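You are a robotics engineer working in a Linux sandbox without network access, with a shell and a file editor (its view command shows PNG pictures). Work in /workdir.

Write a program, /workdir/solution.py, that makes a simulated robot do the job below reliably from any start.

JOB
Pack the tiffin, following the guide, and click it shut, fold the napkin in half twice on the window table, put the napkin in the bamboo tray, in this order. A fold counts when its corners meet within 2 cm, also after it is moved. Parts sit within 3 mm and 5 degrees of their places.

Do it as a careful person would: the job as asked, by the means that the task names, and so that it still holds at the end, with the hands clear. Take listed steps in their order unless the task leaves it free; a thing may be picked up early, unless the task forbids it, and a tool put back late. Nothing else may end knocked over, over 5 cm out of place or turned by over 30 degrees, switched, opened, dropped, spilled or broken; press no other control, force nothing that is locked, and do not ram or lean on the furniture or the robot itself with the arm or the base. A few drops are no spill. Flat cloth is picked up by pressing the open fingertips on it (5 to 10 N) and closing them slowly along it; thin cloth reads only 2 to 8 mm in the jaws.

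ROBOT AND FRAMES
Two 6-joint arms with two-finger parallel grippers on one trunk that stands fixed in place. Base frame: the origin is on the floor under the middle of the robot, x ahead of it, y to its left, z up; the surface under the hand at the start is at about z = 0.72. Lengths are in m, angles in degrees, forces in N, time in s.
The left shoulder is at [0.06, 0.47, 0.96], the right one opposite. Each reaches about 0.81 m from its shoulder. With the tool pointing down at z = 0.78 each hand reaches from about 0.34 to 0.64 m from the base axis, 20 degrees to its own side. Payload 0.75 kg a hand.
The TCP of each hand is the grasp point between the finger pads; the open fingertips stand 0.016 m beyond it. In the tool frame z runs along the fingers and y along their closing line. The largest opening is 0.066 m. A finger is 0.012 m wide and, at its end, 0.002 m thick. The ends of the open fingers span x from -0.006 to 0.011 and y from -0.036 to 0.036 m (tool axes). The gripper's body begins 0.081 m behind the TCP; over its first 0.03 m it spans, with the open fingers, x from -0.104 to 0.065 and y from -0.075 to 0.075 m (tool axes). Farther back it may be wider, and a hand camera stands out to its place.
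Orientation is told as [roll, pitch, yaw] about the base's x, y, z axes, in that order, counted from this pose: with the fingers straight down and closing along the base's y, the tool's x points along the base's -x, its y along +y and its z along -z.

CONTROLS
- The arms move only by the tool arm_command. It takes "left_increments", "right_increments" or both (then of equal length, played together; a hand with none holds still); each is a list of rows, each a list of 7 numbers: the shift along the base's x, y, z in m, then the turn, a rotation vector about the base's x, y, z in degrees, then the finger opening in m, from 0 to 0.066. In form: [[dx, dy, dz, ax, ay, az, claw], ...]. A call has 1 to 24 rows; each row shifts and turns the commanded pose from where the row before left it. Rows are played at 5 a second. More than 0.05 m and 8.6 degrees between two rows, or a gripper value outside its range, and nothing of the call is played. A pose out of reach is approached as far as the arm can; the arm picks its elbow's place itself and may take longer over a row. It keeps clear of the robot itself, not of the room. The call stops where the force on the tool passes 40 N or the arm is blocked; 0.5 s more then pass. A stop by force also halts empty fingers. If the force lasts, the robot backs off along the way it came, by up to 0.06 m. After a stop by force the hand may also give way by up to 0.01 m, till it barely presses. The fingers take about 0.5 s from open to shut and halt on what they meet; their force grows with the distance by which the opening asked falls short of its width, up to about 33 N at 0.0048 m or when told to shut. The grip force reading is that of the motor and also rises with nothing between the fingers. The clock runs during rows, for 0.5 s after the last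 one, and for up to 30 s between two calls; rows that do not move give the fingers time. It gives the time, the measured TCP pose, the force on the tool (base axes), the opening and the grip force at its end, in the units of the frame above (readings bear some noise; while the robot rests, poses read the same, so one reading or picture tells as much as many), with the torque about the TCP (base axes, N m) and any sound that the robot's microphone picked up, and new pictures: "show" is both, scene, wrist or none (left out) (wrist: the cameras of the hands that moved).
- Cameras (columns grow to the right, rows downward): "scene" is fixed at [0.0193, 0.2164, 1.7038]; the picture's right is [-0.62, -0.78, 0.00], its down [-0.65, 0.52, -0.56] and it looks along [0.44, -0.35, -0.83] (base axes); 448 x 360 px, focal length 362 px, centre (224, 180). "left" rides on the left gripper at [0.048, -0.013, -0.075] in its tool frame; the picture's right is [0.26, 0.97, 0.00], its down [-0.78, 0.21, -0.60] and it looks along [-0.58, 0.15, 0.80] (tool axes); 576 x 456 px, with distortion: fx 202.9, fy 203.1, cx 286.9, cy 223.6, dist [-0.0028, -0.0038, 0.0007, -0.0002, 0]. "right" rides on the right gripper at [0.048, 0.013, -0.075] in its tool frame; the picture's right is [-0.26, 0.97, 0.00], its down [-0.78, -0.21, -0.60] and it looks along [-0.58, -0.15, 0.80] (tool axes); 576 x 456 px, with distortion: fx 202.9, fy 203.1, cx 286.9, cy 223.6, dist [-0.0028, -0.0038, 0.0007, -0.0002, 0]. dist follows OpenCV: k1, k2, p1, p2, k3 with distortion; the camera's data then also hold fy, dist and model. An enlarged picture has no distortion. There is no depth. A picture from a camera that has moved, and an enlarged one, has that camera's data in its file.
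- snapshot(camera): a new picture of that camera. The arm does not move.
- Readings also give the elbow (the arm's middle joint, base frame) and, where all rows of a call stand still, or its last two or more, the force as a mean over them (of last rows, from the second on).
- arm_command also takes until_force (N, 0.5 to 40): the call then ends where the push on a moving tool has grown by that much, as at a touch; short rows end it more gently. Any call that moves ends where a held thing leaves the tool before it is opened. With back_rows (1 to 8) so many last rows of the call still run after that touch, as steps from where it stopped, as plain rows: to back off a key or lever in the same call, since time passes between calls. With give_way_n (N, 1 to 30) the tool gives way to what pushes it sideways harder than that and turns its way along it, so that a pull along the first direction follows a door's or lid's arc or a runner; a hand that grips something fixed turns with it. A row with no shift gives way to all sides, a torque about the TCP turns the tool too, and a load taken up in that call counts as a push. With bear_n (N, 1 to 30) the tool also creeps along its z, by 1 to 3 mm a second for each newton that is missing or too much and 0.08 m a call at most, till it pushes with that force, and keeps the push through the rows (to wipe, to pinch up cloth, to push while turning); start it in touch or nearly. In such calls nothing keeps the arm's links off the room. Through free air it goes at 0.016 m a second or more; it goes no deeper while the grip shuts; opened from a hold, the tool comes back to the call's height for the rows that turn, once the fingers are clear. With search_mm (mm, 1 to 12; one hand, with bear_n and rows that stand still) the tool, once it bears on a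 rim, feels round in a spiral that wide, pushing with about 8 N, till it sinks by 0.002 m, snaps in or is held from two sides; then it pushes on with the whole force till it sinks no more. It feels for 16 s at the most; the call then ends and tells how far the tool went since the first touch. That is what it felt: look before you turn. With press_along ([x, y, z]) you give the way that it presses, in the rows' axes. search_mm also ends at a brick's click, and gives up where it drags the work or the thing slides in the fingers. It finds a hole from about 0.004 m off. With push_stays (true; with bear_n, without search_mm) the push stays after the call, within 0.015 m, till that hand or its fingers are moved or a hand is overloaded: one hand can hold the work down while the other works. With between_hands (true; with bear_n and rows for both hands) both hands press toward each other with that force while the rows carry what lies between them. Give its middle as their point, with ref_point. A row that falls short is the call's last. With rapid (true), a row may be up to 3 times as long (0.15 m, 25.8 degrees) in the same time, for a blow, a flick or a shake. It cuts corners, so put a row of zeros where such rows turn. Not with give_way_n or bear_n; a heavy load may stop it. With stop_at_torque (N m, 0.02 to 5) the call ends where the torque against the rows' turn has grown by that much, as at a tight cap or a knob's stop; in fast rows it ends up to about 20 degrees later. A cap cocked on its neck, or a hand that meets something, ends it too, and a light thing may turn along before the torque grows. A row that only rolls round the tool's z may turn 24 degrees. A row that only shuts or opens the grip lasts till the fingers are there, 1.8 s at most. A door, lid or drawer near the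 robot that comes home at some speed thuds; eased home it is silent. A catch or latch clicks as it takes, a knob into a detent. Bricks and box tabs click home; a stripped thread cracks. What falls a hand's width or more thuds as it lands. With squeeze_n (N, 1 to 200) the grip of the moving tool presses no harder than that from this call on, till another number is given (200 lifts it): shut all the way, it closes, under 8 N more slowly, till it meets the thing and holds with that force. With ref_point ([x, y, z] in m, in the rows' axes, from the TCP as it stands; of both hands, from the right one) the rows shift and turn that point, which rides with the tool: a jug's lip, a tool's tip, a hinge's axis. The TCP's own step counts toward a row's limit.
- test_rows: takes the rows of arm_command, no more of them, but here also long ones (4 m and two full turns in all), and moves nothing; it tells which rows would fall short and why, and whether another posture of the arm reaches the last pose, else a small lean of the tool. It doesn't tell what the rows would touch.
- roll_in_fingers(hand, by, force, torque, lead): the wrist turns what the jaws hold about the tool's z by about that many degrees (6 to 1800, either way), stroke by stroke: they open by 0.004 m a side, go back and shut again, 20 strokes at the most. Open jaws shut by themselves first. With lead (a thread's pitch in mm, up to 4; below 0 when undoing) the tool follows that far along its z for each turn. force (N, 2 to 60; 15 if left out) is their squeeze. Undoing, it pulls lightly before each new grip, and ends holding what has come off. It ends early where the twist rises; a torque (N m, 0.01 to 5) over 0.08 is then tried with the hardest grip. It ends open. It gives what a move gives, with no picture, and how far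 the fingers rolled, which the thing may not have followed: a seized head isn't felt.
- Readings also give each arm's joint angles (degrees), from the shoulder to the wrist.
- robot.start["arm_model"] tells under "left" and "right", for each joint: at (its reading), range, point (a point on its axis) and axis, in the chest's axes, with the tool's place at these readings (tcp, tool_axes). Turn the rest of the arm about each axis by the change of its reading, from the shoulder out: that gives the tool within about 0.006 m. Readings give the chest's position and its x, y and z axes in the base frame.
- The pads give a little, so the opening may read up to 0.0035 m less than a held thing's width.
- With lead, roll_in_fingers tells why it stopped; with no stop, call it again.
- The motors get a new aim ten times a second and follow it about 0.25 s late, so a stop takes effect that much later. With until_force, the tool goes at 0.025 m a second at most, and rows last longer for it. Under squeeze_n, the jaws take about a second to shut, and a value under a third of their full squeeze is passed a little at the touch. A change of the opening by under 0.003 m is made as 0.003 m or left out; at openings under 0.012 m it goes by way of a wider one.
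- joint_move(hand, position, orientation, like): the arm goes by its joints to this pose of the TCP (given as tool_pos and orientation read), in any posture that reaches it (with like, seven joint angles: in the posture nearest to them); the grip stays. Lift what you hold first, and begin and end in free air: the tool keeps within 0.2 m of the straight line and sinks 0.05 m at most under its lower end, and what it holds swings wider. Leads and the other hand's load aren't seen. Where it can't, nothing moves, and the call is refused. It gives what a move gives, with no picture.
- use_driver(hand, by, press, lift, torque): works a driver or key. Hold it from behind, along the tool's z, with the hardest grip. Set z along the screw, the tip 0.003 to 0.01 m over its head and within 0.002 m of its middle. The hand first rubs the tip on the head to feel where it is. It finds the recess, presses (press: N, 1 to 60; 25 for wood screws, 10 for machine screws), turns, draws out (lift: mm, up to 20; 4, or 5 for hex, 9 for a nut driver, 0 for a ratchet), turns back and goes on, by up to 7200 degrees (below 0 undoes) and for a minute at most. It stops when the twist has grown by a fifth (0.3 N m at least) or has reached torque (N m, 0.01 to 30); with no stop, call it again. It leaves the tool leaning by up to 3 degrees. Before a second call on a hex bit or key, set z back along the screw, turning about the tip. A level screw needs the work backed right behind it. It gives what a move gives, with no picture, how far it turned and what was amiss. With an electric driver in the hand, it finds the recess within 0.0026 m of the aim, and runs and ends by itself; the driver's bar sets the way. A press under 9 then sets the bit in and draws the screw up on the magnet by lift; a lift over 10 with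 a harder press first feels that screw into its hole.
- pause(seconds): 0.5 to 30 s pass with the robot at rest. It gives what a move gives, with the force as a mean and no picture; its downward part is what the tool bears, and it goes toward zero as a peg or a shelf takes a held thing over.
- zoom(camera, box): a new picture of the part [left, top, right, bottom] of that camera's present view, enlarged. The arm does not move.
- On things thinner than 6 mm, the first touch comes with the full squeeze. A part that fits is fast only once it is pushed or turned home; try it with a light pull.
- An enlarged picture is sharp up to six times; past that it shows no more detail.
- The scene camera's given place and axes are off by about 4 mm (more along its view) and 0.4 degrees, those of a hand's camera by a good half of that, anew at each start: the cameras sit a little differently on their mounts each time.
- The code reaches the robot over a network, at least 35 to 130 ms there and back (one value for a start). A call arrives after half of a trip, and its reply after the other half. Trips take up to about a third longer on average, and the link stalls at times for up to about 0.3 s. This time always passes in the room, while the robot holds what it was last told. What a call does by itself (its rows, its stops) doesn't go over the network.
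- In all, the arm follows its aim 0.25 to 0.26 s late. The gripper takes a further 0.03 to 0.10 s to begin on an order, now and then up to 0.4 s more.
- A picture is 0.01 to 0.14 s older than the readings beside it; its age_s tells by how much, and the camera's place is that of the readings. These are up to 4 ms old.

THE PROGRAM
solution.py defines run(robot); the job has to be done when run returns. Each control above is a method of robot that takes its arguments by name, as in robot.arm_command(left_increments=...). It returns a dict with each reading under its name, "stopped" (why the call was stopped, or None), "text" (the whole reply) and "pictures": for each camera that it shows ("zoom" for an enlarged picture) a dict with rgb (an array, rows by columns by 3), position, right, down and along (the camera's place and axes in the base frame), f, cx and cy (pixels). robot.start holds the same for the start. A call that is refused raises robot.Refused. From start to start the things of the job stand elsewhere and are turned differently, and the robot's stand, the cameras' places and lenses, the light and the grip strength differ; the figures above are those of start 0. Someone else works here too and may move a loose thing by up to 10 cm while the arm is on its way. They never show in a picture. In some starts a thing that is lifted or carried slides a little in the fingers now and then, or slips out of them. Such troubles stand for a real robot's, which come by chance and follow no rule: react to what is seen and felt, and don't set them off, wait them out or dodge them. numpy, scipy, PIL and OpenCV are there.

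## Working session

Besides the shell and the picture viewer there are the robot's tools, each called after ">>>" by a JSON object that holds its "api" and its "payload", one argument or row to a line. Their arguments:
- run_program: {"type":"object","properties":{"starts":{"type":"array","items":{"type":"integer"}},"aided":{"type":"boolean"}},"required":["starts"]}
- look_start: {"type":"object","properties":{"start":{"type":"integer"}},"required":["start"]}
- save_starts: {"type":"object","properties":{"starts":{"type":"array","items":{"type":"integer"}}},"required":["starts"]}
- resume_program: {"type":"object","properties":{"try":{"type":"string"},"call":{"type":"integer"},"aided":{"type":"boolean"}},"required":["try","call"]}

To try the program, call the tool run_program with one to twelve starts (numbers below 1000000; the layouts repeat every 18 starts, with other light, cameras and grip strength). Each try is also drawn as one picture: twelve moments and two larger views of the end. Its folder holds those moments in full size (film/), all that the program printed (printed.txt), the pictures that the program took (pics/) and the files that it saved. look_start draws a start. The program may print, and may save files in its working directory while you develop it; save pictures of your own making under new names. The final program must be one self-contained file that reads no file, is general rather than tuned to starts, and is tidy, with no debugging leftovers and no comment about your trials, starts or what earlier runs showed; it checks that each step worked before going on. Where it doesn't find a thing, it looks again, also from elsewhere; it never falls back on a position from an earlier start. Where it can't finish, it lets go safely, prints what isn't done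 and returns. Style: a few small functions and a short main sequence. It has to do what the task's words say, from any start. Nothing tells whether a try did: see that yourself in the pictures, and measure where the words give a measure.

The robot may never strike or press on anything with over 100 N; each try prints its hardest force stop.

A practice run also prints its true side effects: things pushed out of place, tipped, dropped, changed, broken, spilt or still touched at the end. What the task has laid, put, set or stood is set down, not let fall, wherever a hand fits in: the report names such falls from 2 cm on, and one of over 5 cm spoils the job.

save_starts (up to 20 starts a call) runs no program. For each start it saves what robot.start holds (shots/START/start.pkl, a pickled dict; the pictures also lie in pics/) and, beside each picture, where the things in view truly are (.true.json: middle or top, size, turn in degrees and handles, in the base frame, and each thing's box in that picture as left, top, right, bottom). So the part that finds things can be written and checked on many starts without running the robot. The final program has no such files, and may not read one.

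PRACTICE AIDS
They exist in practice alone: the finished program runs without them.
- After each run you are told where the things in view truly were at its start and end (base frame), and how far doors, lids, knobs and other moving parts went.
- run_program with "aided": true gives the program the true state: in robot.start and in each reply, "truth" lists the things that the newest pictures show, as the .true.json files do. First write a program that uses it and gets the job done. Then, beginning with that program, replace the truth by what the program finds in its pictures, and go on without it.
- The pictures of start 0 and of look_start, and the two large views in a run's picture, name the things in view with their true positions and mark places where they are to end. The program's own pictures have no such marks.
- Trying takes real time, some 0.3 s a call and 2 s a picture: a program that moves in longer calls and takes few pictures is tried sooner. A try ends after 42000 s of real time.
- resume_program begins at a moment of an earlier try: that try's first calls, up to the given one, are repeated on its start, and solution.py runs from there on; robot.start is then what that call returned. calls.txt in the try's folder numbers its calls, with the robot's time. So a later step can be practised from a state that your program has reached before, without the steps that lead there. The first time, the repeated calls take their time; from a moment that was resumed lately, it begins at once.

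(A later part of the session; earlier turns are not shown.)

View /workdir/b.png

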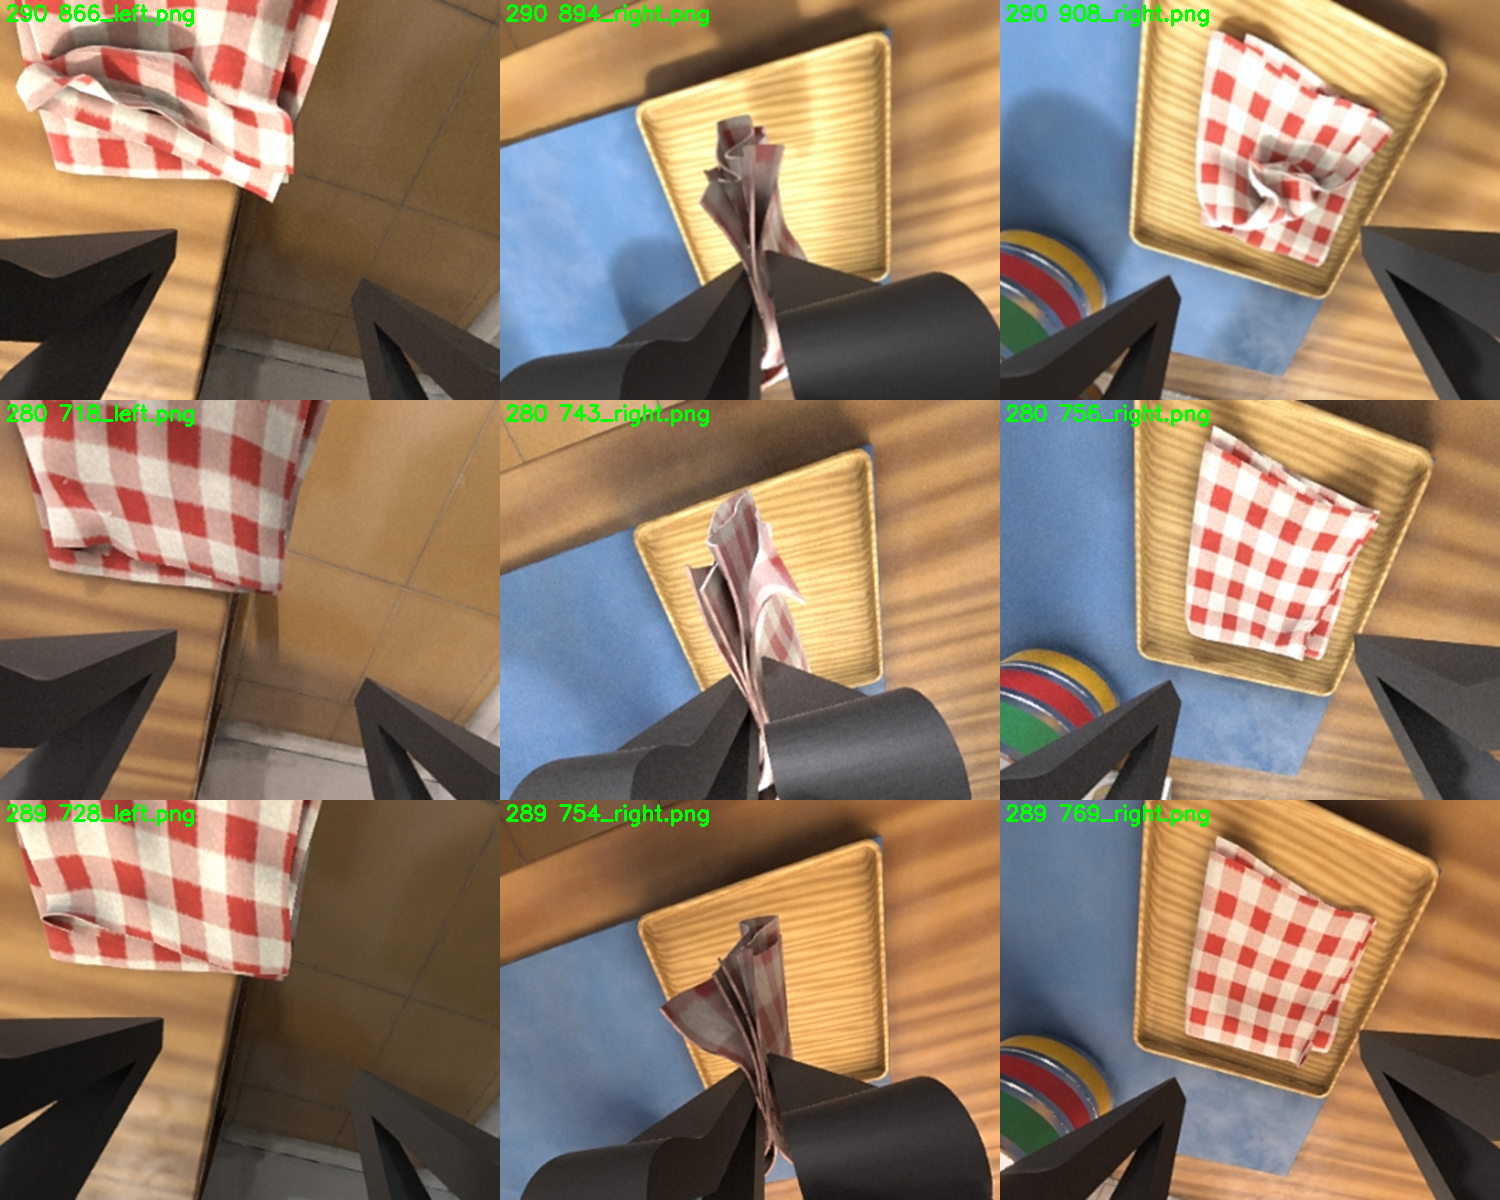

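```bash
cd /workdir && python3 callof.py 230_start290; python3 - <<'E'
import cv2,numpy as np,glob,os
fs=sorted(glob.glob('runs/230_start290/pics/*.png'),key=lambda f:int(os.path.basename(f).split('_')[0]))[-11:-3]
ims=[]
for f in fs:
    im=cv2.resize(cv2.imread(f)[:330,30:480],(400,293),interpolation=cv2.INTER_AREA); cv2.putText(im,os.path.basename(f),(5,20),0,.7,(0,255,0),2); ims.append(im)
cv2.imwrite('b.png',np.vstack([np.hstack(ims[i:i+4]) for i in range(0,len(ims),4)]))
E
cat > trays.py <<'E'
import cv2,numpy as np,glob,os,sys
ims=[]
for r in [f for k in sys.argv[1:] for f in sorted(glob.glob('runs/%s_start*'%k))]:
    f=sorted(glob.glob(r+'/pics/*.png'),key=lambda f:int(os.path.basename(f).split('_')[0]))[-1]
    im=cv2.resize(cv2.imread(f)[:220,190:420],(264,252),interpolation=cv2.INTER_CUBIC); cv2.putText(im,r[-3:],(5,20),0,.7,(0,255,0),2); ims.append(im)
while len(ims)%6: ims.append(ims[0]*0)
cv2.imwrite('c.png',np.vstack([np.hstack(ims[i:i+6]) for i in range(0,len(ims),6)]))
E
python3 trays.py 204 230
```

```text
230_start290 728l=675 730l=677 732l=679 734l=681 756l=702 800r=745 822l=766 825l=769 827l=771 845l=788 847l=790 866l=809 894r=836 908r=849
```

View /workdir/b.png

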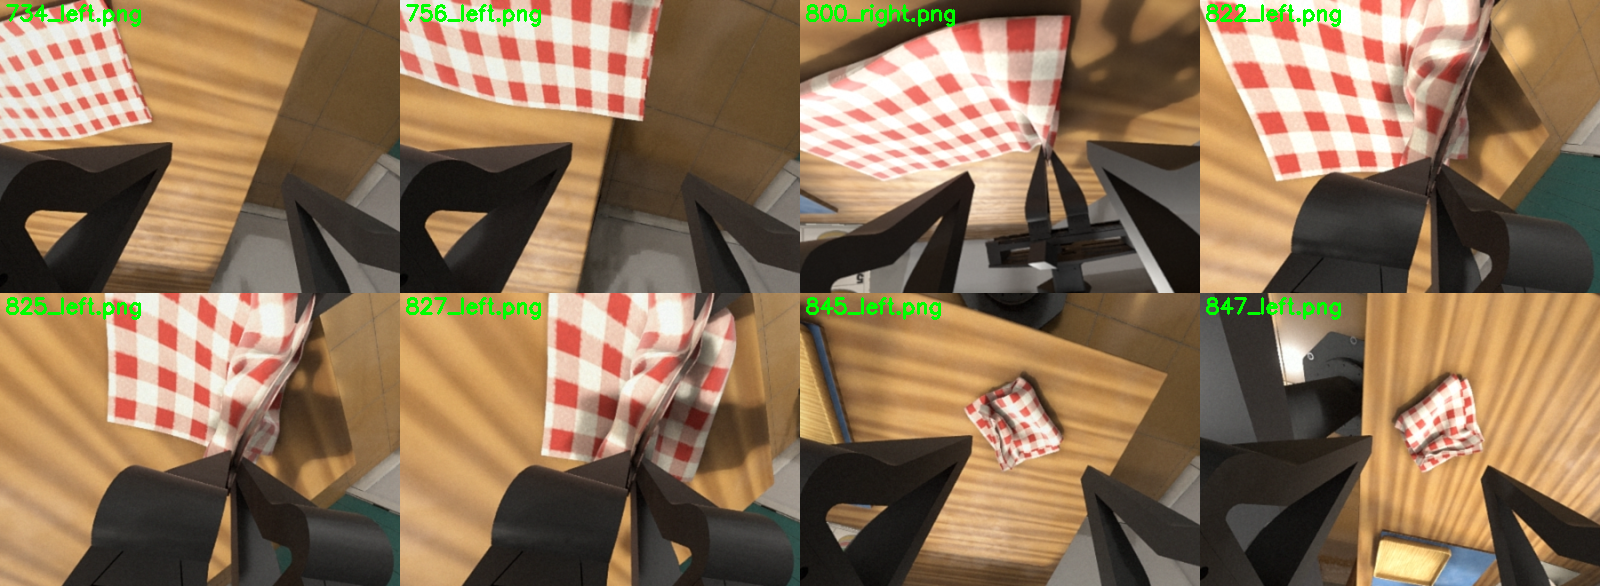

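View /workdir/c.png

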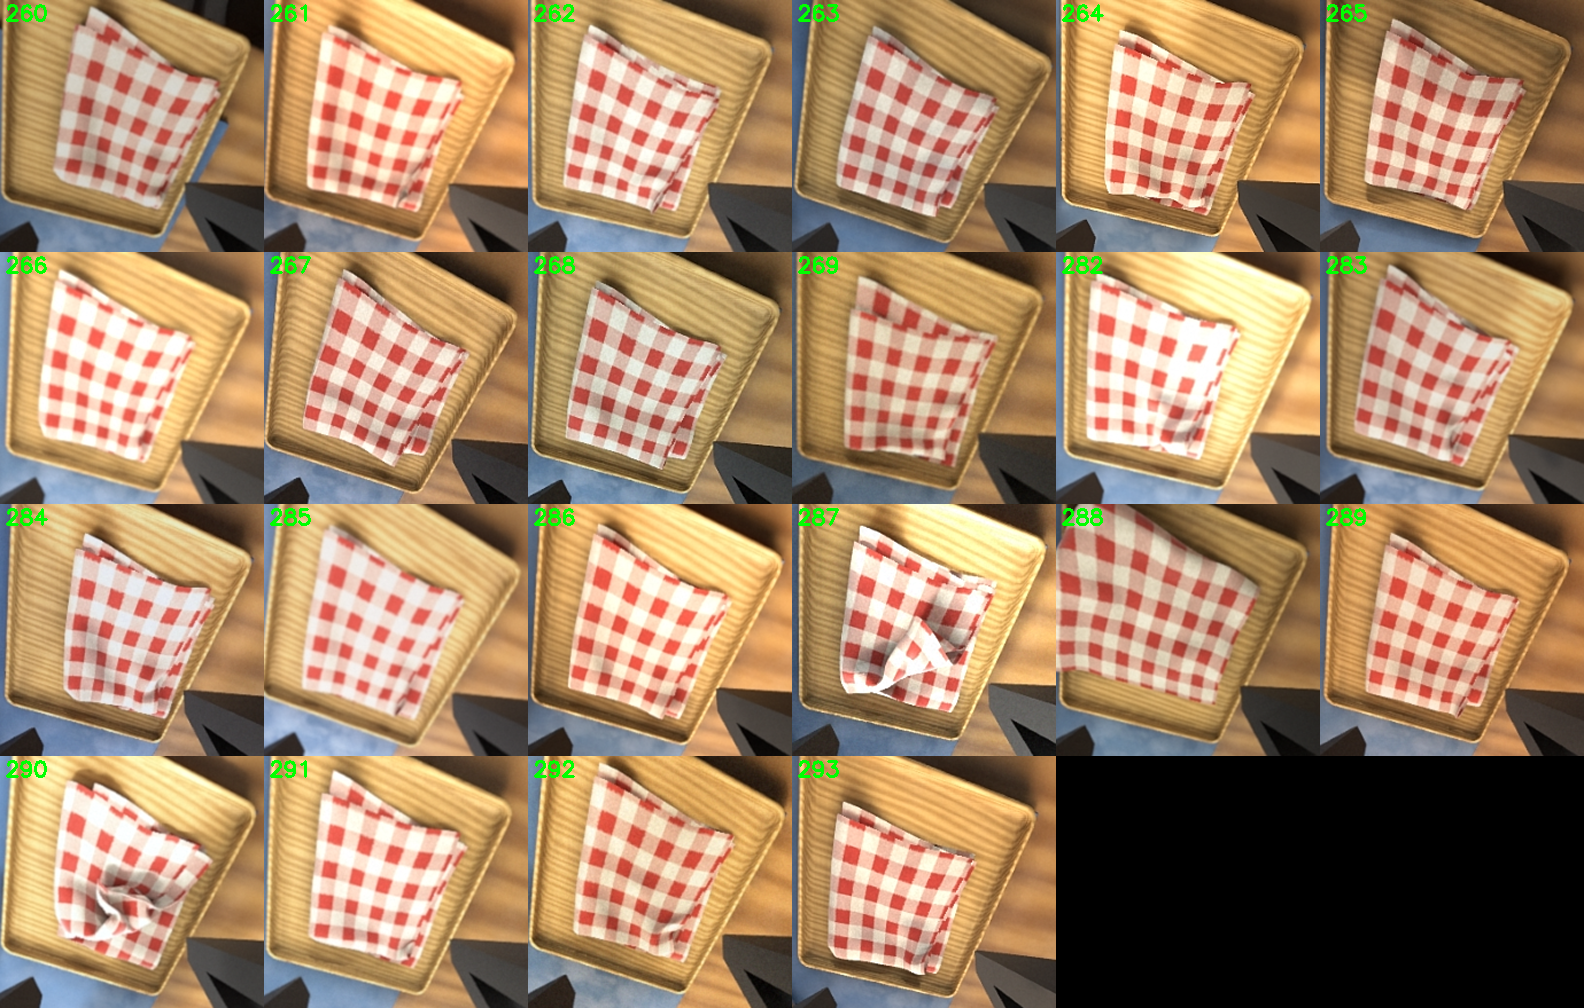

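```bash
cd /workdir; sed -i 's/(264,252)/(176,168)/; s/%6/%9/; s/i:i+6/i:i+9/; s/len(ims),6/len(ims),9/' trays.py; python3 trays.py 181 193 194 198 228; python3 callof.py 230_start287; python3 - <<'E'
import cv2,numpy as np,glob,os
fs=sorted(glob.glob('runs/230_start287/pics/*.png'),key=lambda f:int(os.path.basename(f).split('_')[0]))[-9:-1]
ims=[]
for f in fs:
    im=cv2.resize(cv2.imread(f)[:330,30:480],(400,293),interpolation=cv2.INTER_AREA); cv2.putText(im,os.path.basename(f),(5,20),0,.7,(0,255,0),2); ims.append(im)
cv2.imwrite('b.png',np.vstack([np.hstack(ims[i:i+4]) for i in range(0,len(ims),4)]))
E
```

```text
230_start287 549l=502 551l=504 554l=506 556l=508 576l=528 623r=573 645l=594 650l=599 652l=601 670l=619 673l=621 695l=643 720r=666 732r=678
```

View /workdir/b.png

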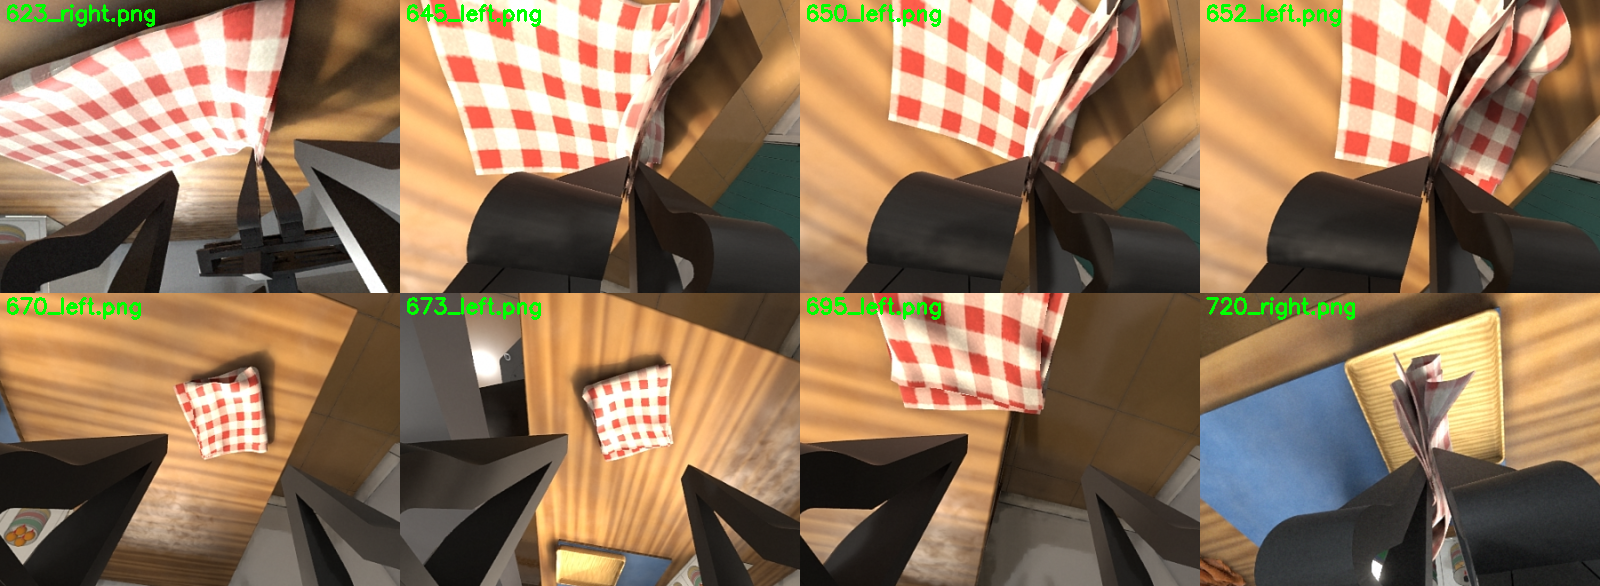

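View /workdir/c.png

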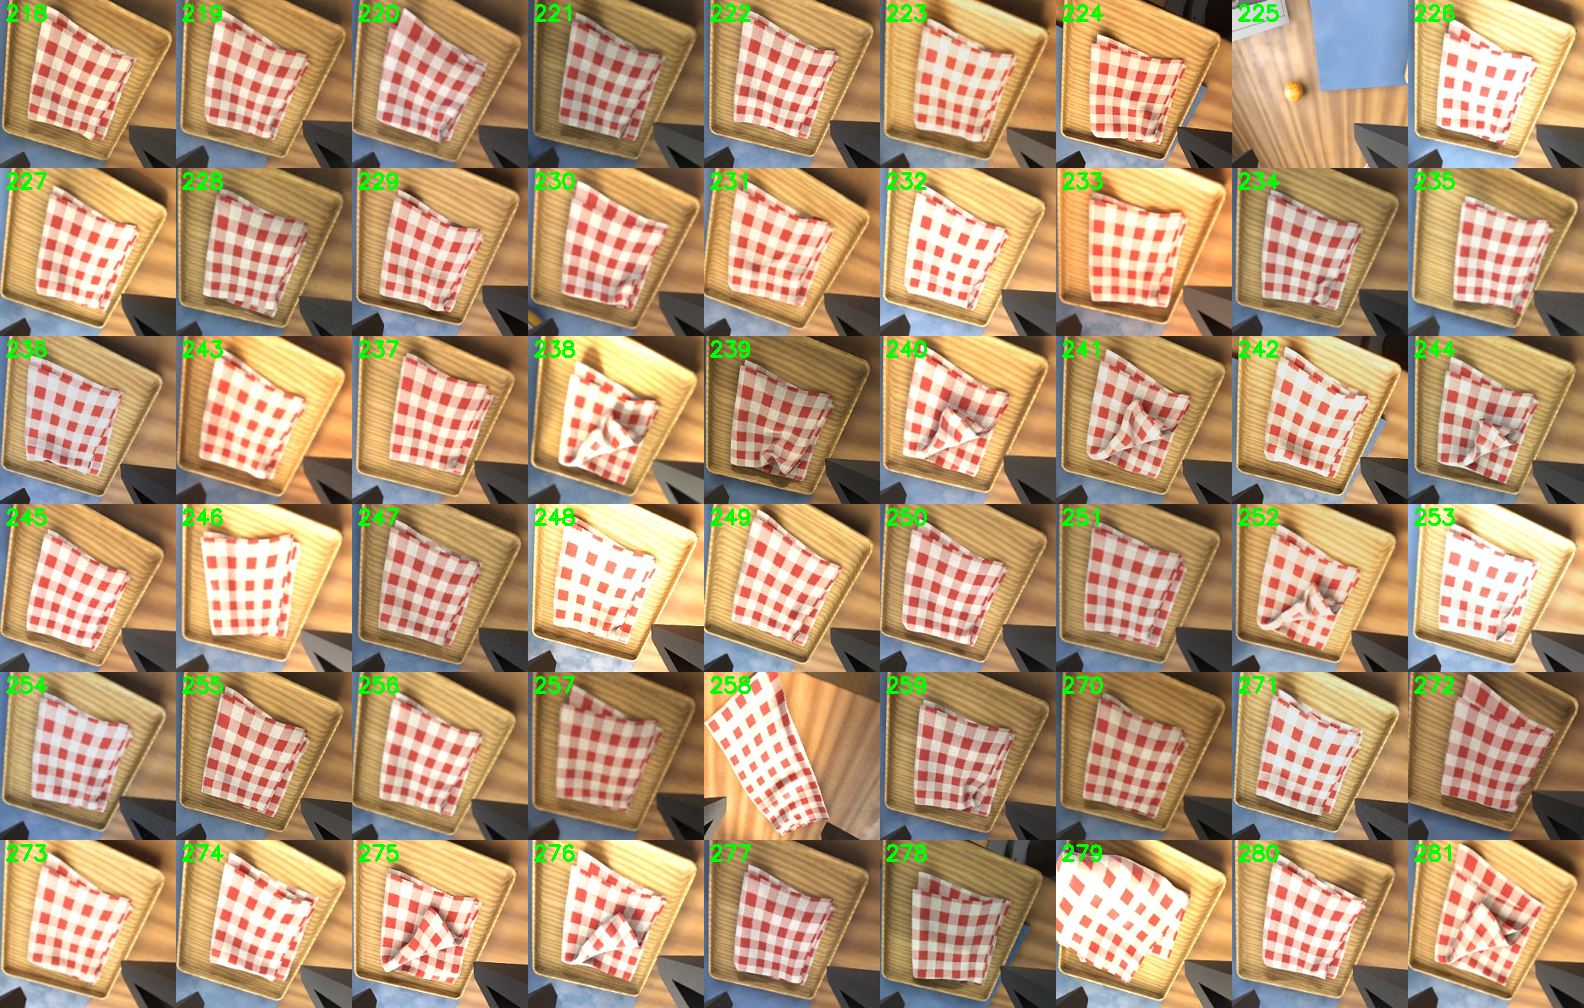

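```bash
cd /workdir
python3 - <<'E'
s=open('src/70_napkin.py').read()
s=s.replace("BEARINGS = (0.0, FIRST_WAY, np.radians(148))","BEARINGS = (0.0, FIRST_WAY, np.radians(125))")
s=s.replace('''def survey(arm, guess):
    """The napkin's box from two views of one hand, taken over it; and the first view."""''','''def survey(arm, guess, spin=0.0):
    """The box of the napkin, which has been turned by about spin, from two views of one hand over it; and the first view."""''')
s=s.replace("box = cloth.box(BEARINGS[folds(cloth.box(FIRST_WAY)) or 0])","box = cloth.box(BEARINGS[folds(cloth.box(FIRST_WAY)) or 0] + spin)")
s=s.replace("        box, _ = survey(left, guess)\n","        box, _ = survey(left, guess, np.radians(30))\n")
open('src/70_napkin.py','w').write(s)
E
diff old/70_napkin_U.py src/70_napkin.py | grep -c '^>' ; cp src/70_napkin.py old/70_napkin_Y.py; ./final.sh; cp solution.py old/final_Y.py
OMP_NUM_THREADS=1 python3 mkstate.py 230_start287 2>&1 | tail -1; sed -n '/^def sweep/,/^def /p;/^def settle/,/^def /p;/^def hand_pose/,/^def /p;/^def leaning/,/^def /p;/^def tip_pose/,/^def /p;/def reaching/,/    def /p;/    def move/,/    def /p' src/*.py; cat src/90_main.py
```

```text
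5
0
1865 solution.py
[0.419 0.032 0.72 ] [0.133 0.259] -160.4533606873232
def leaning(lean, toward):
    """The turn that swings a hand's fingertips by an angle toward a bearing."""
    return turn(lean * np.cross(heading(toward), UP))


def hand_pose(yaw, lean=0.0, toward=0.0):
def hand_pose(yaw, lean=0.0, toward=0.0):
    """Fingers down, turned by yaw, and then leant."""
    return leaning(lean, toward) @ turn(yaw * UP) @ DOWN_POSE


def tip_pose(tip, rot):
def tip_pose(tip, rot):
    """The pose of the TCP that puts the fingertips at tip."""
    return tip - rot @ TIP, rot


# ---------------------------------------------------------------- arms

class Arm:
    """One arm. Poses are true ones: the readings corrected by the calibrated joint offsets."""
    JOINTS = [0, 1, 3, 4, 5, 6]
    FRICTION = np.radians([0.27, 0.60, 0.42, 0.12, 0.18, 0.22])   # command lead that starts a joint

    def __init__(self, robot, side):
        self.robot, self.side = robot, side
        model, chest = robot.start["arm_model"][side], np.array(robot.start["chest position"])
        self.zero = np.radians(model["at"])[self.JOINTS]
        self.limits = np.radians(model["range"])[self.JOINTS]
        self.points = np.array(model["point"])[self.JOINTS] + chest
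        self.axes = unit(np.array(model["axis"])[self.JOINTS])
        self.tcp = np.array(model["tcp"]) + chest
        self.tool = Rotation.from_matrix(np.transpose(model["tool_axes"])).as_matrix()
        self.shoulder = self.points[1]
        self.offsets, self.mount, self.lead = np.zeros(6), np.zeros(6), np.zeros(6)
        self.opening = OPEN
        self.read(robot.start)

    def forward(self, q):
        """Tool position, orientation and Jacobian at joint angles q."""
        rot, shift, axes, points = np.eye(3), np.zeros(3), [], []
        for axis, point, step in zip(self.axes, self.points, turn(self.axes * (q - self.zero)[:, None])):
            axes.append(rot @ axis)
            points.append(rot @ point + shift)
            shift, rot = rot @ (point - step @ point) + shift, rot @ step
        pos = rot @ self.tcp + shift
        return pos, rot @ self.tool, np.hstack([np.cross(axes, pos - points), axes]).T

    def inverse(self, pos, rot, q):
        for _ in range(30):
            p, r, jac = self.forward(q)
            error = np.r_[pos - p, turn_between(r, rot)]
            if np.abs(error).max() < 2e-5:
                return q
            step = np.linalg.solve(jac.T @ jac + 1e-5 * np.eye(6), jac.T @ error)
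            q = q + step / max(1.0, np.abs(step).max() / 0.4)
        return None

    def read(self, reply):
        self.reply = reply
        rot = Rotation.from_euler("xyz", reply[f"{self.side}_orientation"], degrees=True).as_matrix()
        q = np.radians(reply[f"{self.side}_joint angles"])[self.JOINTS]
        pos, model_rot, jac = self.forward(q)
        error = np.r_[reply[f"{self.side}_tool_pos"] - pos, turn_between(model_rot, rot @ DOWN_POSE)]
        weight = np.array([1, 1, 1, 0.1, 0.1, 0.1])
        self.q = q + np.linalg.lstsq(np.vstack([jac * weight[:, None], 0.1 * np.eye(6)]),
                                     np.r_[error * weight, np.zeros(6)], rcond=None)[0]
        self.width = reply[f"{self.side}_width"]

    @property
    def pos(self):
        return self.forward(self.q + self.offsets)[0]

    @property
    def rot(self):
        return self.forward(self.q + self.offsets)[1]

    @property
    def tip(self):
        """The middle between the fingertips."""
        return self.pos + self.rot @ TIP

    def spare(self, q):
        """How far the joints are from the ends of their ranges."""
        return (np.ptp(self.limits, axis=1) / 2 - np.abs(q - self.offsets - self.limits.mean(1))).min()

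    def trace(self, poses):
        """Joint readings along a list of poses, or None if the arm cannot follow them."""
        path = [self.q + self.offsets]
        for pos, rot in poses:
            path.append(self.inverse(pos, rot, path[-1]))
            if path[-1] is None or self.spare(path[-1]) < -0.15:
                return None
        return np.array(path[1:]) - self.offsets

    def line(self, pos, rot, step=0.03):
        """Poses on the straight way from here to a pose; the wrist rolls the way that its range allows."""
        p, r = self.pos, self.rot
        goal = self.posture(pos, rot)
        roll = 0.0 if goal is None else (goal - self.q - self.offsets)[5] * (self.axes[5] @ self.tool[:, 2])
        spin = turn_between(r @ turn(roll * UP), rot)
        angle = np.linalg.norm(spin + roll * r[:, 2]) if abs(roll) < 0.3 else np.linalg.norm(spin) + abs(roll)
        count = int(max(np.linalg.norm(pos - p) / step, angle / np.radians(7))) + 1
        return [(p + (pos - p) * k, turn(spin * k) @ r @ turn(roll * k * UP)) for k in np.arange(1, count + 1) / count]

    def posture(self, pos, rot, margin=0.03):
        """The joint angles, elbow up and wrist bent, that reach a pose with this much to spare; or None."""
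        q = np.array([0.0, 0.3, 1.5, 0.0, 1.2, 0.0])
        q[0] = self.axes[0, 2] * bearing(pos - 0.2 * rot[:, 2] - self.shoulder)
        _, near, jac = self.forward(q)
        q[5] = turn_between(near, rot) @ jac[3:, 5]
        q = self.inverse(pos, rot, q)
        if q is None:
            return None
        q[5] = wrap(q[5])
        return q if self.spare(q) > margin and q[4] > 0.09 else None

    def reaching(self, tip, rot, toward=None):
    def reaching(self, tip, rot, toward=None):
        """The pose with the fingertips at tip, leant from rot toward a bearing no more than the reach asks."""
        """The pose with the fingertips at tip, leant from rot toward a bearing no more than the reach asks."""
        toward = bearing(tip - self.shoulder) if toward is None else toward
        toward = bearing(tip - self.shoulder) if toward is None else toward
        for lean in np.arange(0, 1.0, 0.04):
        for lean in np.arange(0, 1.0, 0.04):
            pose = tip_pose(tip, leaning(lean, toward) @ rot)
            pose = tip_pose(tip, leaning(lean, toward) @ rot)
            q = self.posture(*pose, margin=0.1)
            q = self.posture(*pose, margin=0.1)
            if q is not None and q[2] > 0.7:
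            if q is not None and q[2] > 0.7:
                return pose
                return pose
        return tip_pose(tip, rot)
        return tip_pose(tip, rot)


    def nearest(self, pos, rot):
    def nearest(self, pos, rot):
        """This pose or, if it is all but out of reach, a leant one with the fingertips at the same place."""
        q = self.posture(pos, rot, 0.0)
        return (pos, rot) if q is not None and q[2] > 0.35 else self.reaching(pos + rot @ TIP, rot)

    def rows(self, path):
        """Increments along a joint path, each joint led by its friction; and the last aim."""
        last, rows = self.q, []
        pos, rot, _ = self.forward(last + self.lead)
        for q in path:
            self.lead = np.clip(self.lead + 8 * (q - last), -self.FRICTION, self.FRICTION)
            p, r, _ = self.forward(q + self.lead)
            shift, spin = limited(p - pos, 0.049), limited(turn_between(rot, r), 0.148)
            rows.append([*shift, *np.degrees(spin), self.opening])
            last, pos, rot = q, pos + shift, turn(spin) @ rot
        return rows, last + self.lead

    def follow(self, poses, **options):
        return follow({self: poses}, **options)

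    def move(self, pos, rot=None, step=0.03, within=None, **options):
    def move(self, pos, rot=None, step=0.03, within=None, **options):
        """Go straight to a pose; with `within`, correct until the TCP is about that near."""
        """Go straight to a pose; with `within`, correct until the TCP is about that near."""
        rot = self.rot if rot is None else rot
        rot = self.rot if rot is None else rot
        self.follow(self.line(pos, rot, step), **options)
        self.follow(self.line(pos, rot, step), **options)
        for slack in np.linspace(1, 2, 12 if within else 0):
        for slack in np.linspace(1, 2, 12 if within else 0):
            if np.linalg.norm(self.pos - pos) < slack * within:
            if np.linalg.norm(self.pos - pos) < slack * within:
                break
                break
            self.follow(self.line(pos, rot, step))
            self.follow(self.line(pos, rot, step))
        return self.reply
        return self.reply


    def grip(self, opening, rows=1, **options):
    def grip(self, opening, rows=1, **options):
        """Take the fingers to an opening in so many rows."""
        start, self.opening = min(self.width, OPEN), opening
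        return play({self: [[0] * 6 + [w] for w in np.linspace(start, opening, rows + 1)[1:]]}, **options)


def play(rows, **options):
def sweep(ways, step=0.02):
    """Take one arm, or both in step, through poses that may lie far apart."""
    last, poses = [(arm.pos, arm.rot) for arm in ways], {arm: [] for arm in ways}
    for goals in zip(*ways.values()):
        legs = [(pos, rot, goal[0] - pos, turn_between(rot, goal[1])) for (pos, rot), goal in zip(last, goals)]
        count = 1 + int(max(max(np.linalg.norm(shift) / step, np.linalg.norm(spin) / 0.11) for *_, shift, spin in legs))
        for arm, (pos, rot, shift, spin) in zip(ways, legs):
            poses[arm] += [(pos + shift * k, turn(spin * k) @ rot) for k in np.arange(1, count + 1) / count]
        last = goals
    return follow(poses)


def settle(goals, within=0.002):
def settle(goals, within=0.002):
    """Bring one hand, or both, to rest at poses."""
    for _ in range(5):
        sweep({arm: [goal] for arm, goal in goals.items()})
        if all(np.linalg.norm(arm.pos - pos) < within for arm, (pos, _) in goals.items()):
            break


# ---------------------------------------------------------------- pictures

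# One finger in tool axes, y counted outward from the jaw's face: its outline, and the
# three straight edges that the hand camera sees against the room.
FINGER_PARTS = ([(0.009, 0, 0.016), (-0.001, 0, 0.016), (0.009, 0.002, 0.016),
                 (-0.023, 0.004, -0.055), (0.019, 0.003, -0.036), (0.019, 0.021, -0.036)],
                [(x, y, z) for x, z in ((0.021, -0.04), (0.0255, -0.045), (0.026, -0.06)) for y in (0.003, 0.027)]
                + [(-0.021, 0.004, -0.05), (-0.018, 0.005, -0.078), (0.018, 0.028, -0.074)])
FINGER_EDGES = np.array([[(-0.0011, -0.0006, 0.0144), (-0.0209, 0.0045, -0.0447)],
                         [(0.0087, -0.0003, 0.0153), (-0.0005, -0.0007, 0.0144)],
                         [(0.0083, 0.0018, 0.0155), (0.0170, 0.0168, -0.0247)]])


def finger_points(points, side, width):


# ---------------------------------------------------------------- the job

def run(robot):
    left, right = Arm(robot, "left"), Arm(robot, "right")
    undone = ["pack the tiffin", "fold the napkin twice", "put the napkin in the tray"]
    try:
        park(left)
        bench, views = take_stock(right)
        pack_tiffin(bench)
        undone.pop(0)
        calibrate_both(left, bench, views)
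        near = bench.board[0] - TABLE_EDGE
        box = fold_napkin(left, right, near)
        undone.pop(0)
        fetch_napkin(left, right, box, near)
        stow_napkin(bench)
    except (Trouble, robot.Refused) as trouble:
        print(f"Not done: {'; '.join(undone)} ({trouble})")
    for arm in (left, right):
        retire(arm)
```

```bash
cd /workdir && cat > t92.py <<'E'
def run(robot):
    d=resumed(robot,''); L,R=d.L,d.R; R.opening=0; ims=[]; globals().update(DEBUG=lambda *a:None)
    d.look(R); t=d.true('bamboo tray')[0]; pos=mine(d,t['centre']); way=np.pi/2
    L.opening=OPEN; L.move(*L.reaching(at(pos+[-.04,.27,0],.84),hand_pose(-np.pi/2+.25,.9,-np.pi/2+.25)))
    def log(tag=''):
        v=d.look(L); u=v.project(at((R.tip+pos)/2+[.0,0,0],max(R.tip[2]-.06,.77))); h=75
        im=robot.zoom(camera='left',box=[max(0,u[0]-h),max(0,u[1]-h),min(576,u[0]+h),min(456,u[1]+h)])['pictures']['zoom']['rgb']
        im=cv2.resize(im[...,::-1],(280,280)); cv2.putText(im,tag,(3,14),0,.5,(255,0,0),2)
        im2=cv2.resize(d.look(R).rgb[:260,140:440,::-1].clip(0,255).astype(np.uint8),(280,243)); ims.append(np.vstack([im[::-1,::-1],im2]))
        n=(len(ims)+5)//6; cv2.imwrite('z.png',np.vstack([np.hstack((ims+[ims[0]*0]*8)[6*i:6*i+6]) for i in range(n)]))
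    exec(open('/workdir/body.py').read(),dict(globals(),**locals()))
E
cat > body.py <<'E'
def pose(along,height,lean): return tip_pose(at(pos+along*heading(way)+.022*heading(way+np.pi/2),TRAY_FLOOR+height),hand_pose(way-np.pi/2,-lean,way))
print(R.rot.round(2))
for part in (INTO_TRAY[:1],INTO_TRAY[1:2],INTO_TRAY[2:3],INTO_TRAY[3:4],INTO_TRAY[4:5],INTO_TRAY[5:]):
    sweep({R:[pose(*p) for p in part]},.012); log()
E
echo "[{'FROM':'230_start287'}]" > var.txt; echo -n 0 > k.txt; cat t_common.py t_h.py t_tif.py t92.py > t.py; ./build.sh t.py
```

```text
(no output)
```

>>> {"api": "resume_program", "payload": {
  "try": "230_start287",
  "call": 666,
  "aided": true
}}

```text
start 287: the program ran to its end; ended at 905 s after 28 calls; force stops 0; side effects: tf napkin is still touched; picture: runs/231_start287/film.png
truly, at the start (base frame, m): yellow rice tin middle [0.53, -0.465, 0.752], turned -90.0 degrees; roti roll middle [0.294, -0.465, 0.739], turned 0.0 degrees; roti roll middle [0.354, -0.465, 0.739], turned 0.0 degrees; roti roll middle [0.414, -0.465, 0.739], turned 0.0 degrees; laddoo sweet middle [0.501, -0.255, 0.747], turned -90.0 degrees; laddoo sweet middle [0.497, -0.363, 0.747], turned 170.0 degrees; laddoo sweet middle [0.578, -0.21, 0.747], turned 98.0 degrees; laddoo sweet middle [0.572, -0.277, 0.747], turned 101.0 degrees; red tiffin tin middle [0.335, -0.602, 0.752], turned -90.0 degrees; green tiffin tin middle [0.42, -0.728, 0.755], turned -90.0 degrees; tiffin lid middle [0.52, -0.615, 0.744], turned -90.0 degrees; napkin middle [0.355, 0.082, 0.72], its own corners [[0.226, 0.223, 0.721], [0.214, -0.037, 0.721], [0.477, -0.052, 0.721], [0.488, 0.207, 0.722]], 100% lying open; window table top [0.605, -0.45, 0.72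], turned -90.0 degrees; tray top [0.367, -0.292, 0.733], turned -90.0 degrees; bamboo tray middle [0.367, -0.292, 0.739], turned -90.0 degrees; blue board middle [0.435, -0.49, 0.724], turned -90.0 degrees
truly, at the end (base frame, m): yellow rice tin middle [0.532, -0.465, 0.752], turned -91.0 degrees; red tiffin tin middle [0.532, -0.465, 0.792], turned -91.0 degrees; green tiffin tin middle [0.532, -0.465, 0.835], turned -90.0 degrees; tiffin lid middle [0.532, -0.465, 0.871], turned -90.0 degrees; napkin middle [0.366, -0.296, 0.742], its own corners [[0.314, -0.248, 0.766], [0.313, -0.233, 0.74], [0.308, -0.236, 0.746], [0.309, -0.245, 0.761]], 24% lying open; window table top [0.605, -0.45, 0.72], turned -90.0 degrees; tray top [0.367, -0.292, 0.733], turned -90.0 degrees; bamboo tray middle [0.367, -0.292, 0.739], turned -90.0 degrees; blue board middle [0.435, -0.49, 0.724], turned -90.0 degrees; tiffin guide middle [0.738, -0.356, 0.853], turned -94.0 degrees
[[-1.    0.   -0.04]
 [ 0.    1.    0.  ]
 [ 0.04  0.   -1.  ]]
```

View /workdir/runs/231_start287/z.png

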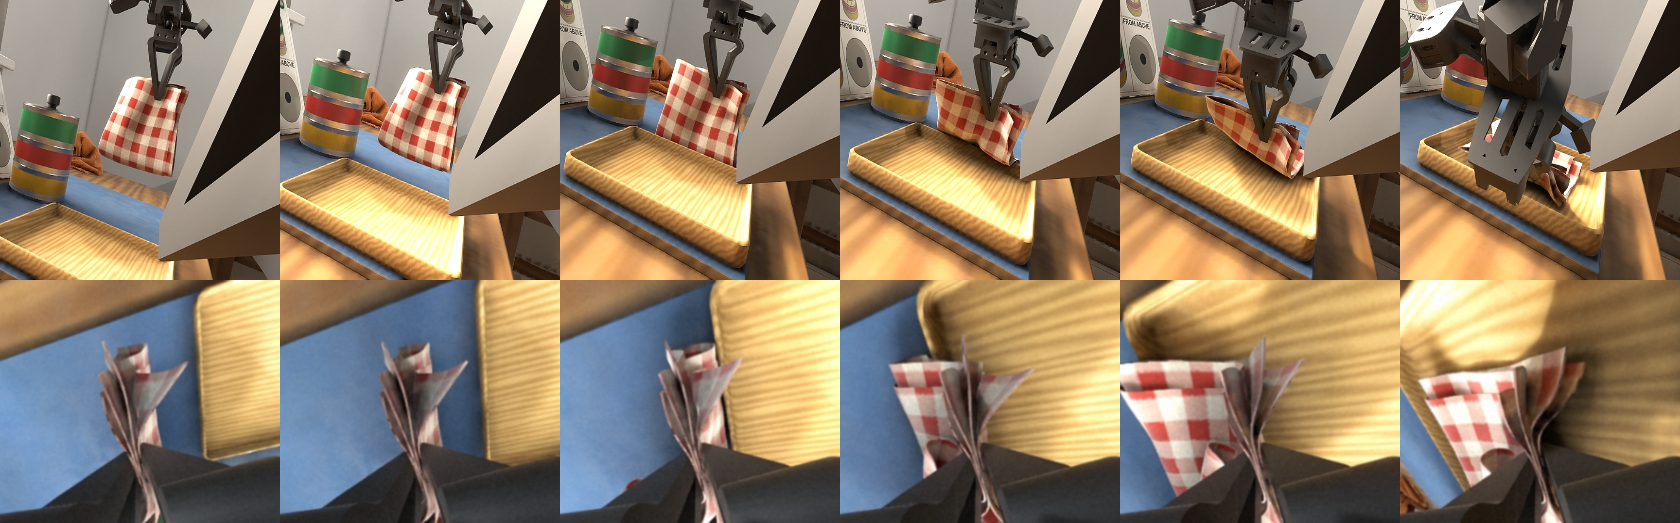

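```bash
cd /workdir; cat > body.py <<'E'
def pose(along,height,lean,tilt=0,side=.022): return tip_pose(at(pos+along*heading(way)+side*heading(way+np.pi/2),TRAY_FLOOR+height),leaning(-lean,way)@hand_pose(way-np.pi/2,tilt,way+np.pi/2))
def log2(tag):
    im=d.scene(R.tip+[.02,0,-.04],.09)['pictures']['zoom']['rgb']; im=cv2.resize(im[...,::-1],(280,224))
    v=d.look(L); u=v.project(R.tip+[.02,0,-.04]); h=55
    im2=robot.zoom(camera='left',box=[max(0,u[0]-h),max(0,u[1]-h),min(576,u[0]+h),min(456,u[1]+h)])['pictures']['zoom']['rgb']
    cv2.putText(im,tag,(3,14),0,.5,(255,0,0),2); ims.append(np.vstack([im,cv2.resize(im2[::-1,::-1,::-1],(280,280))]))
    n=(len(ims)+5)//6; cv2.imwrite('z.png',np.vstack([np.hstack((ims+[ims[0]*0]*8)[6*i:6*i+6]) for i in range(n)]))
for t in (.3,.5,.7,.9): print(t,[None if (q:=R.posture(*pose(a,h,0,t))) is None else round(R.spare(q),2) for a,h in ((0,.19),(-.16,.18),(-.1,.087),(0,.02))])
L.move(*L.reaching(at(pos+[.0,.27,0],.9),hand_pose(-np.pi/2,.9,-np.pi/2)))
def side(t): return tip_pose(at(pos,TRAY_FLOOR+.2),hand_pose(np.pi/2+.5,t,-np.pi/2+.5))
for t in (0,.4,.8,.4,.2,0):
    R.move(*side(t),step=.02); log2(str(t))
E
```

```text
(no output)
```

>>> {"api": "resume_program", "payload": {
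  "try": "230_start287",
  "call": 666,
  "aided": true
}}

```text
start 287: the program ran to its end; ended at 907 s after 30 calls; force stops 0; side effects: tf napkin is still touched; picture: runs/232_start287/film.png
truly, at the start (base frame, m): yellow rice tin middle [0.53, -0.465, 0.752], turned -90.0 degrees; roti roll middle [0.294, -0.465, 0.739], turned 0.0 degrees; roti roll middle [0.354, -0.465, 0.739], turned 0.0 degrees; roti roll middle [0.414, -0.465, 0.739], turned 0.0 degrees; laddoo sweet middle [0.501, -0.255, 0.747], turned -90.0 degrees; laddoo sweet middle [0.497, -0.363, 0.747], turned 170.0 degrees; laddoo sweet middle [0.578, -0.21, 0.747], turned 98.0 degrees; laddoo sweet middle [0.572, -0.277, 0.747], turned 101.0 degrees; red tiffin tin middle [0.335, -0.602, 0.752], turned -90.0 degrees; green tiffin tin middle [0.42, -0.728, 0.755], turned -90.0 degrees; tiffin lid middle [0.52, -0.615, 0.744], turned -90.0 degrees; napkin middle [0.355, 0.082, 0.72], its own corners [[0.226, 0.223, 0.721], [0.214, -0.037, 0.721], [0.477, -0.052, 0.721], [0.488, 0.207, 0.722]], 100% lying open; window table top [0.605, -0.45, 0.72], turned -90.0 degrees; tray top [0.367, -0.292, 0.733], turned -90.0 degrees; bamboo tray middle [0.367, -0.292, 0.739], turned -90.0 degrees; blue board middle [0.435, -0.49, 0.724], turned -90.0 degrees
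truly, at the end (base frame, m): yellow rice tin middle [0.532, -0.465, 0.752], turned -91.0 degrees; red tiffin tin middle [0.532, -0.465, 0.792], turned -91.0 degrees; green tiffin tin middle [0.532, -0.465, 0.835], turned -90.0 degrees; tiffin lid middle [0.532, -0.465, 0.871], turned -90.0 degrees; napkin middle [0.362, -0.282, 0.894], its own corners [[0.387, -0.328, 0.957], [0.37, -0.345, 0.947], [0.381, -0.343, 0.95], [0.385, -0.335, 0.956]], 10% lying open; window table top [0.605, -0.45, 0.72], turned -90.0 degrees; tray top [0.367, -0.292, 0.733], turned -90.0 degrees; bamboo tray middle [0.367, -0.292, 0.739], turned -90.0 degrees; blue board middle [0.435, -0.49, 0.724], turned -90.0 degrees; tiffin guide middle [0.738, -0.356, 0.853], turned -94.0 degrees
0.3 [np.float64(0.73), np.float64(0.78), np.float64(0.93), np.float64(0.69)]
0.5 [np.float64(0.54), np.float64(0.59), np.float64(0.79), np.float64(0.57)]
0.7 [np.float64(0.36), np.float64(0.41), np.float64(0.65), np.float64(0.44)]
0.9 [np.float64(0.18), np.float64(0.23), np.float64(0.44), np.float64(0.29)]
```

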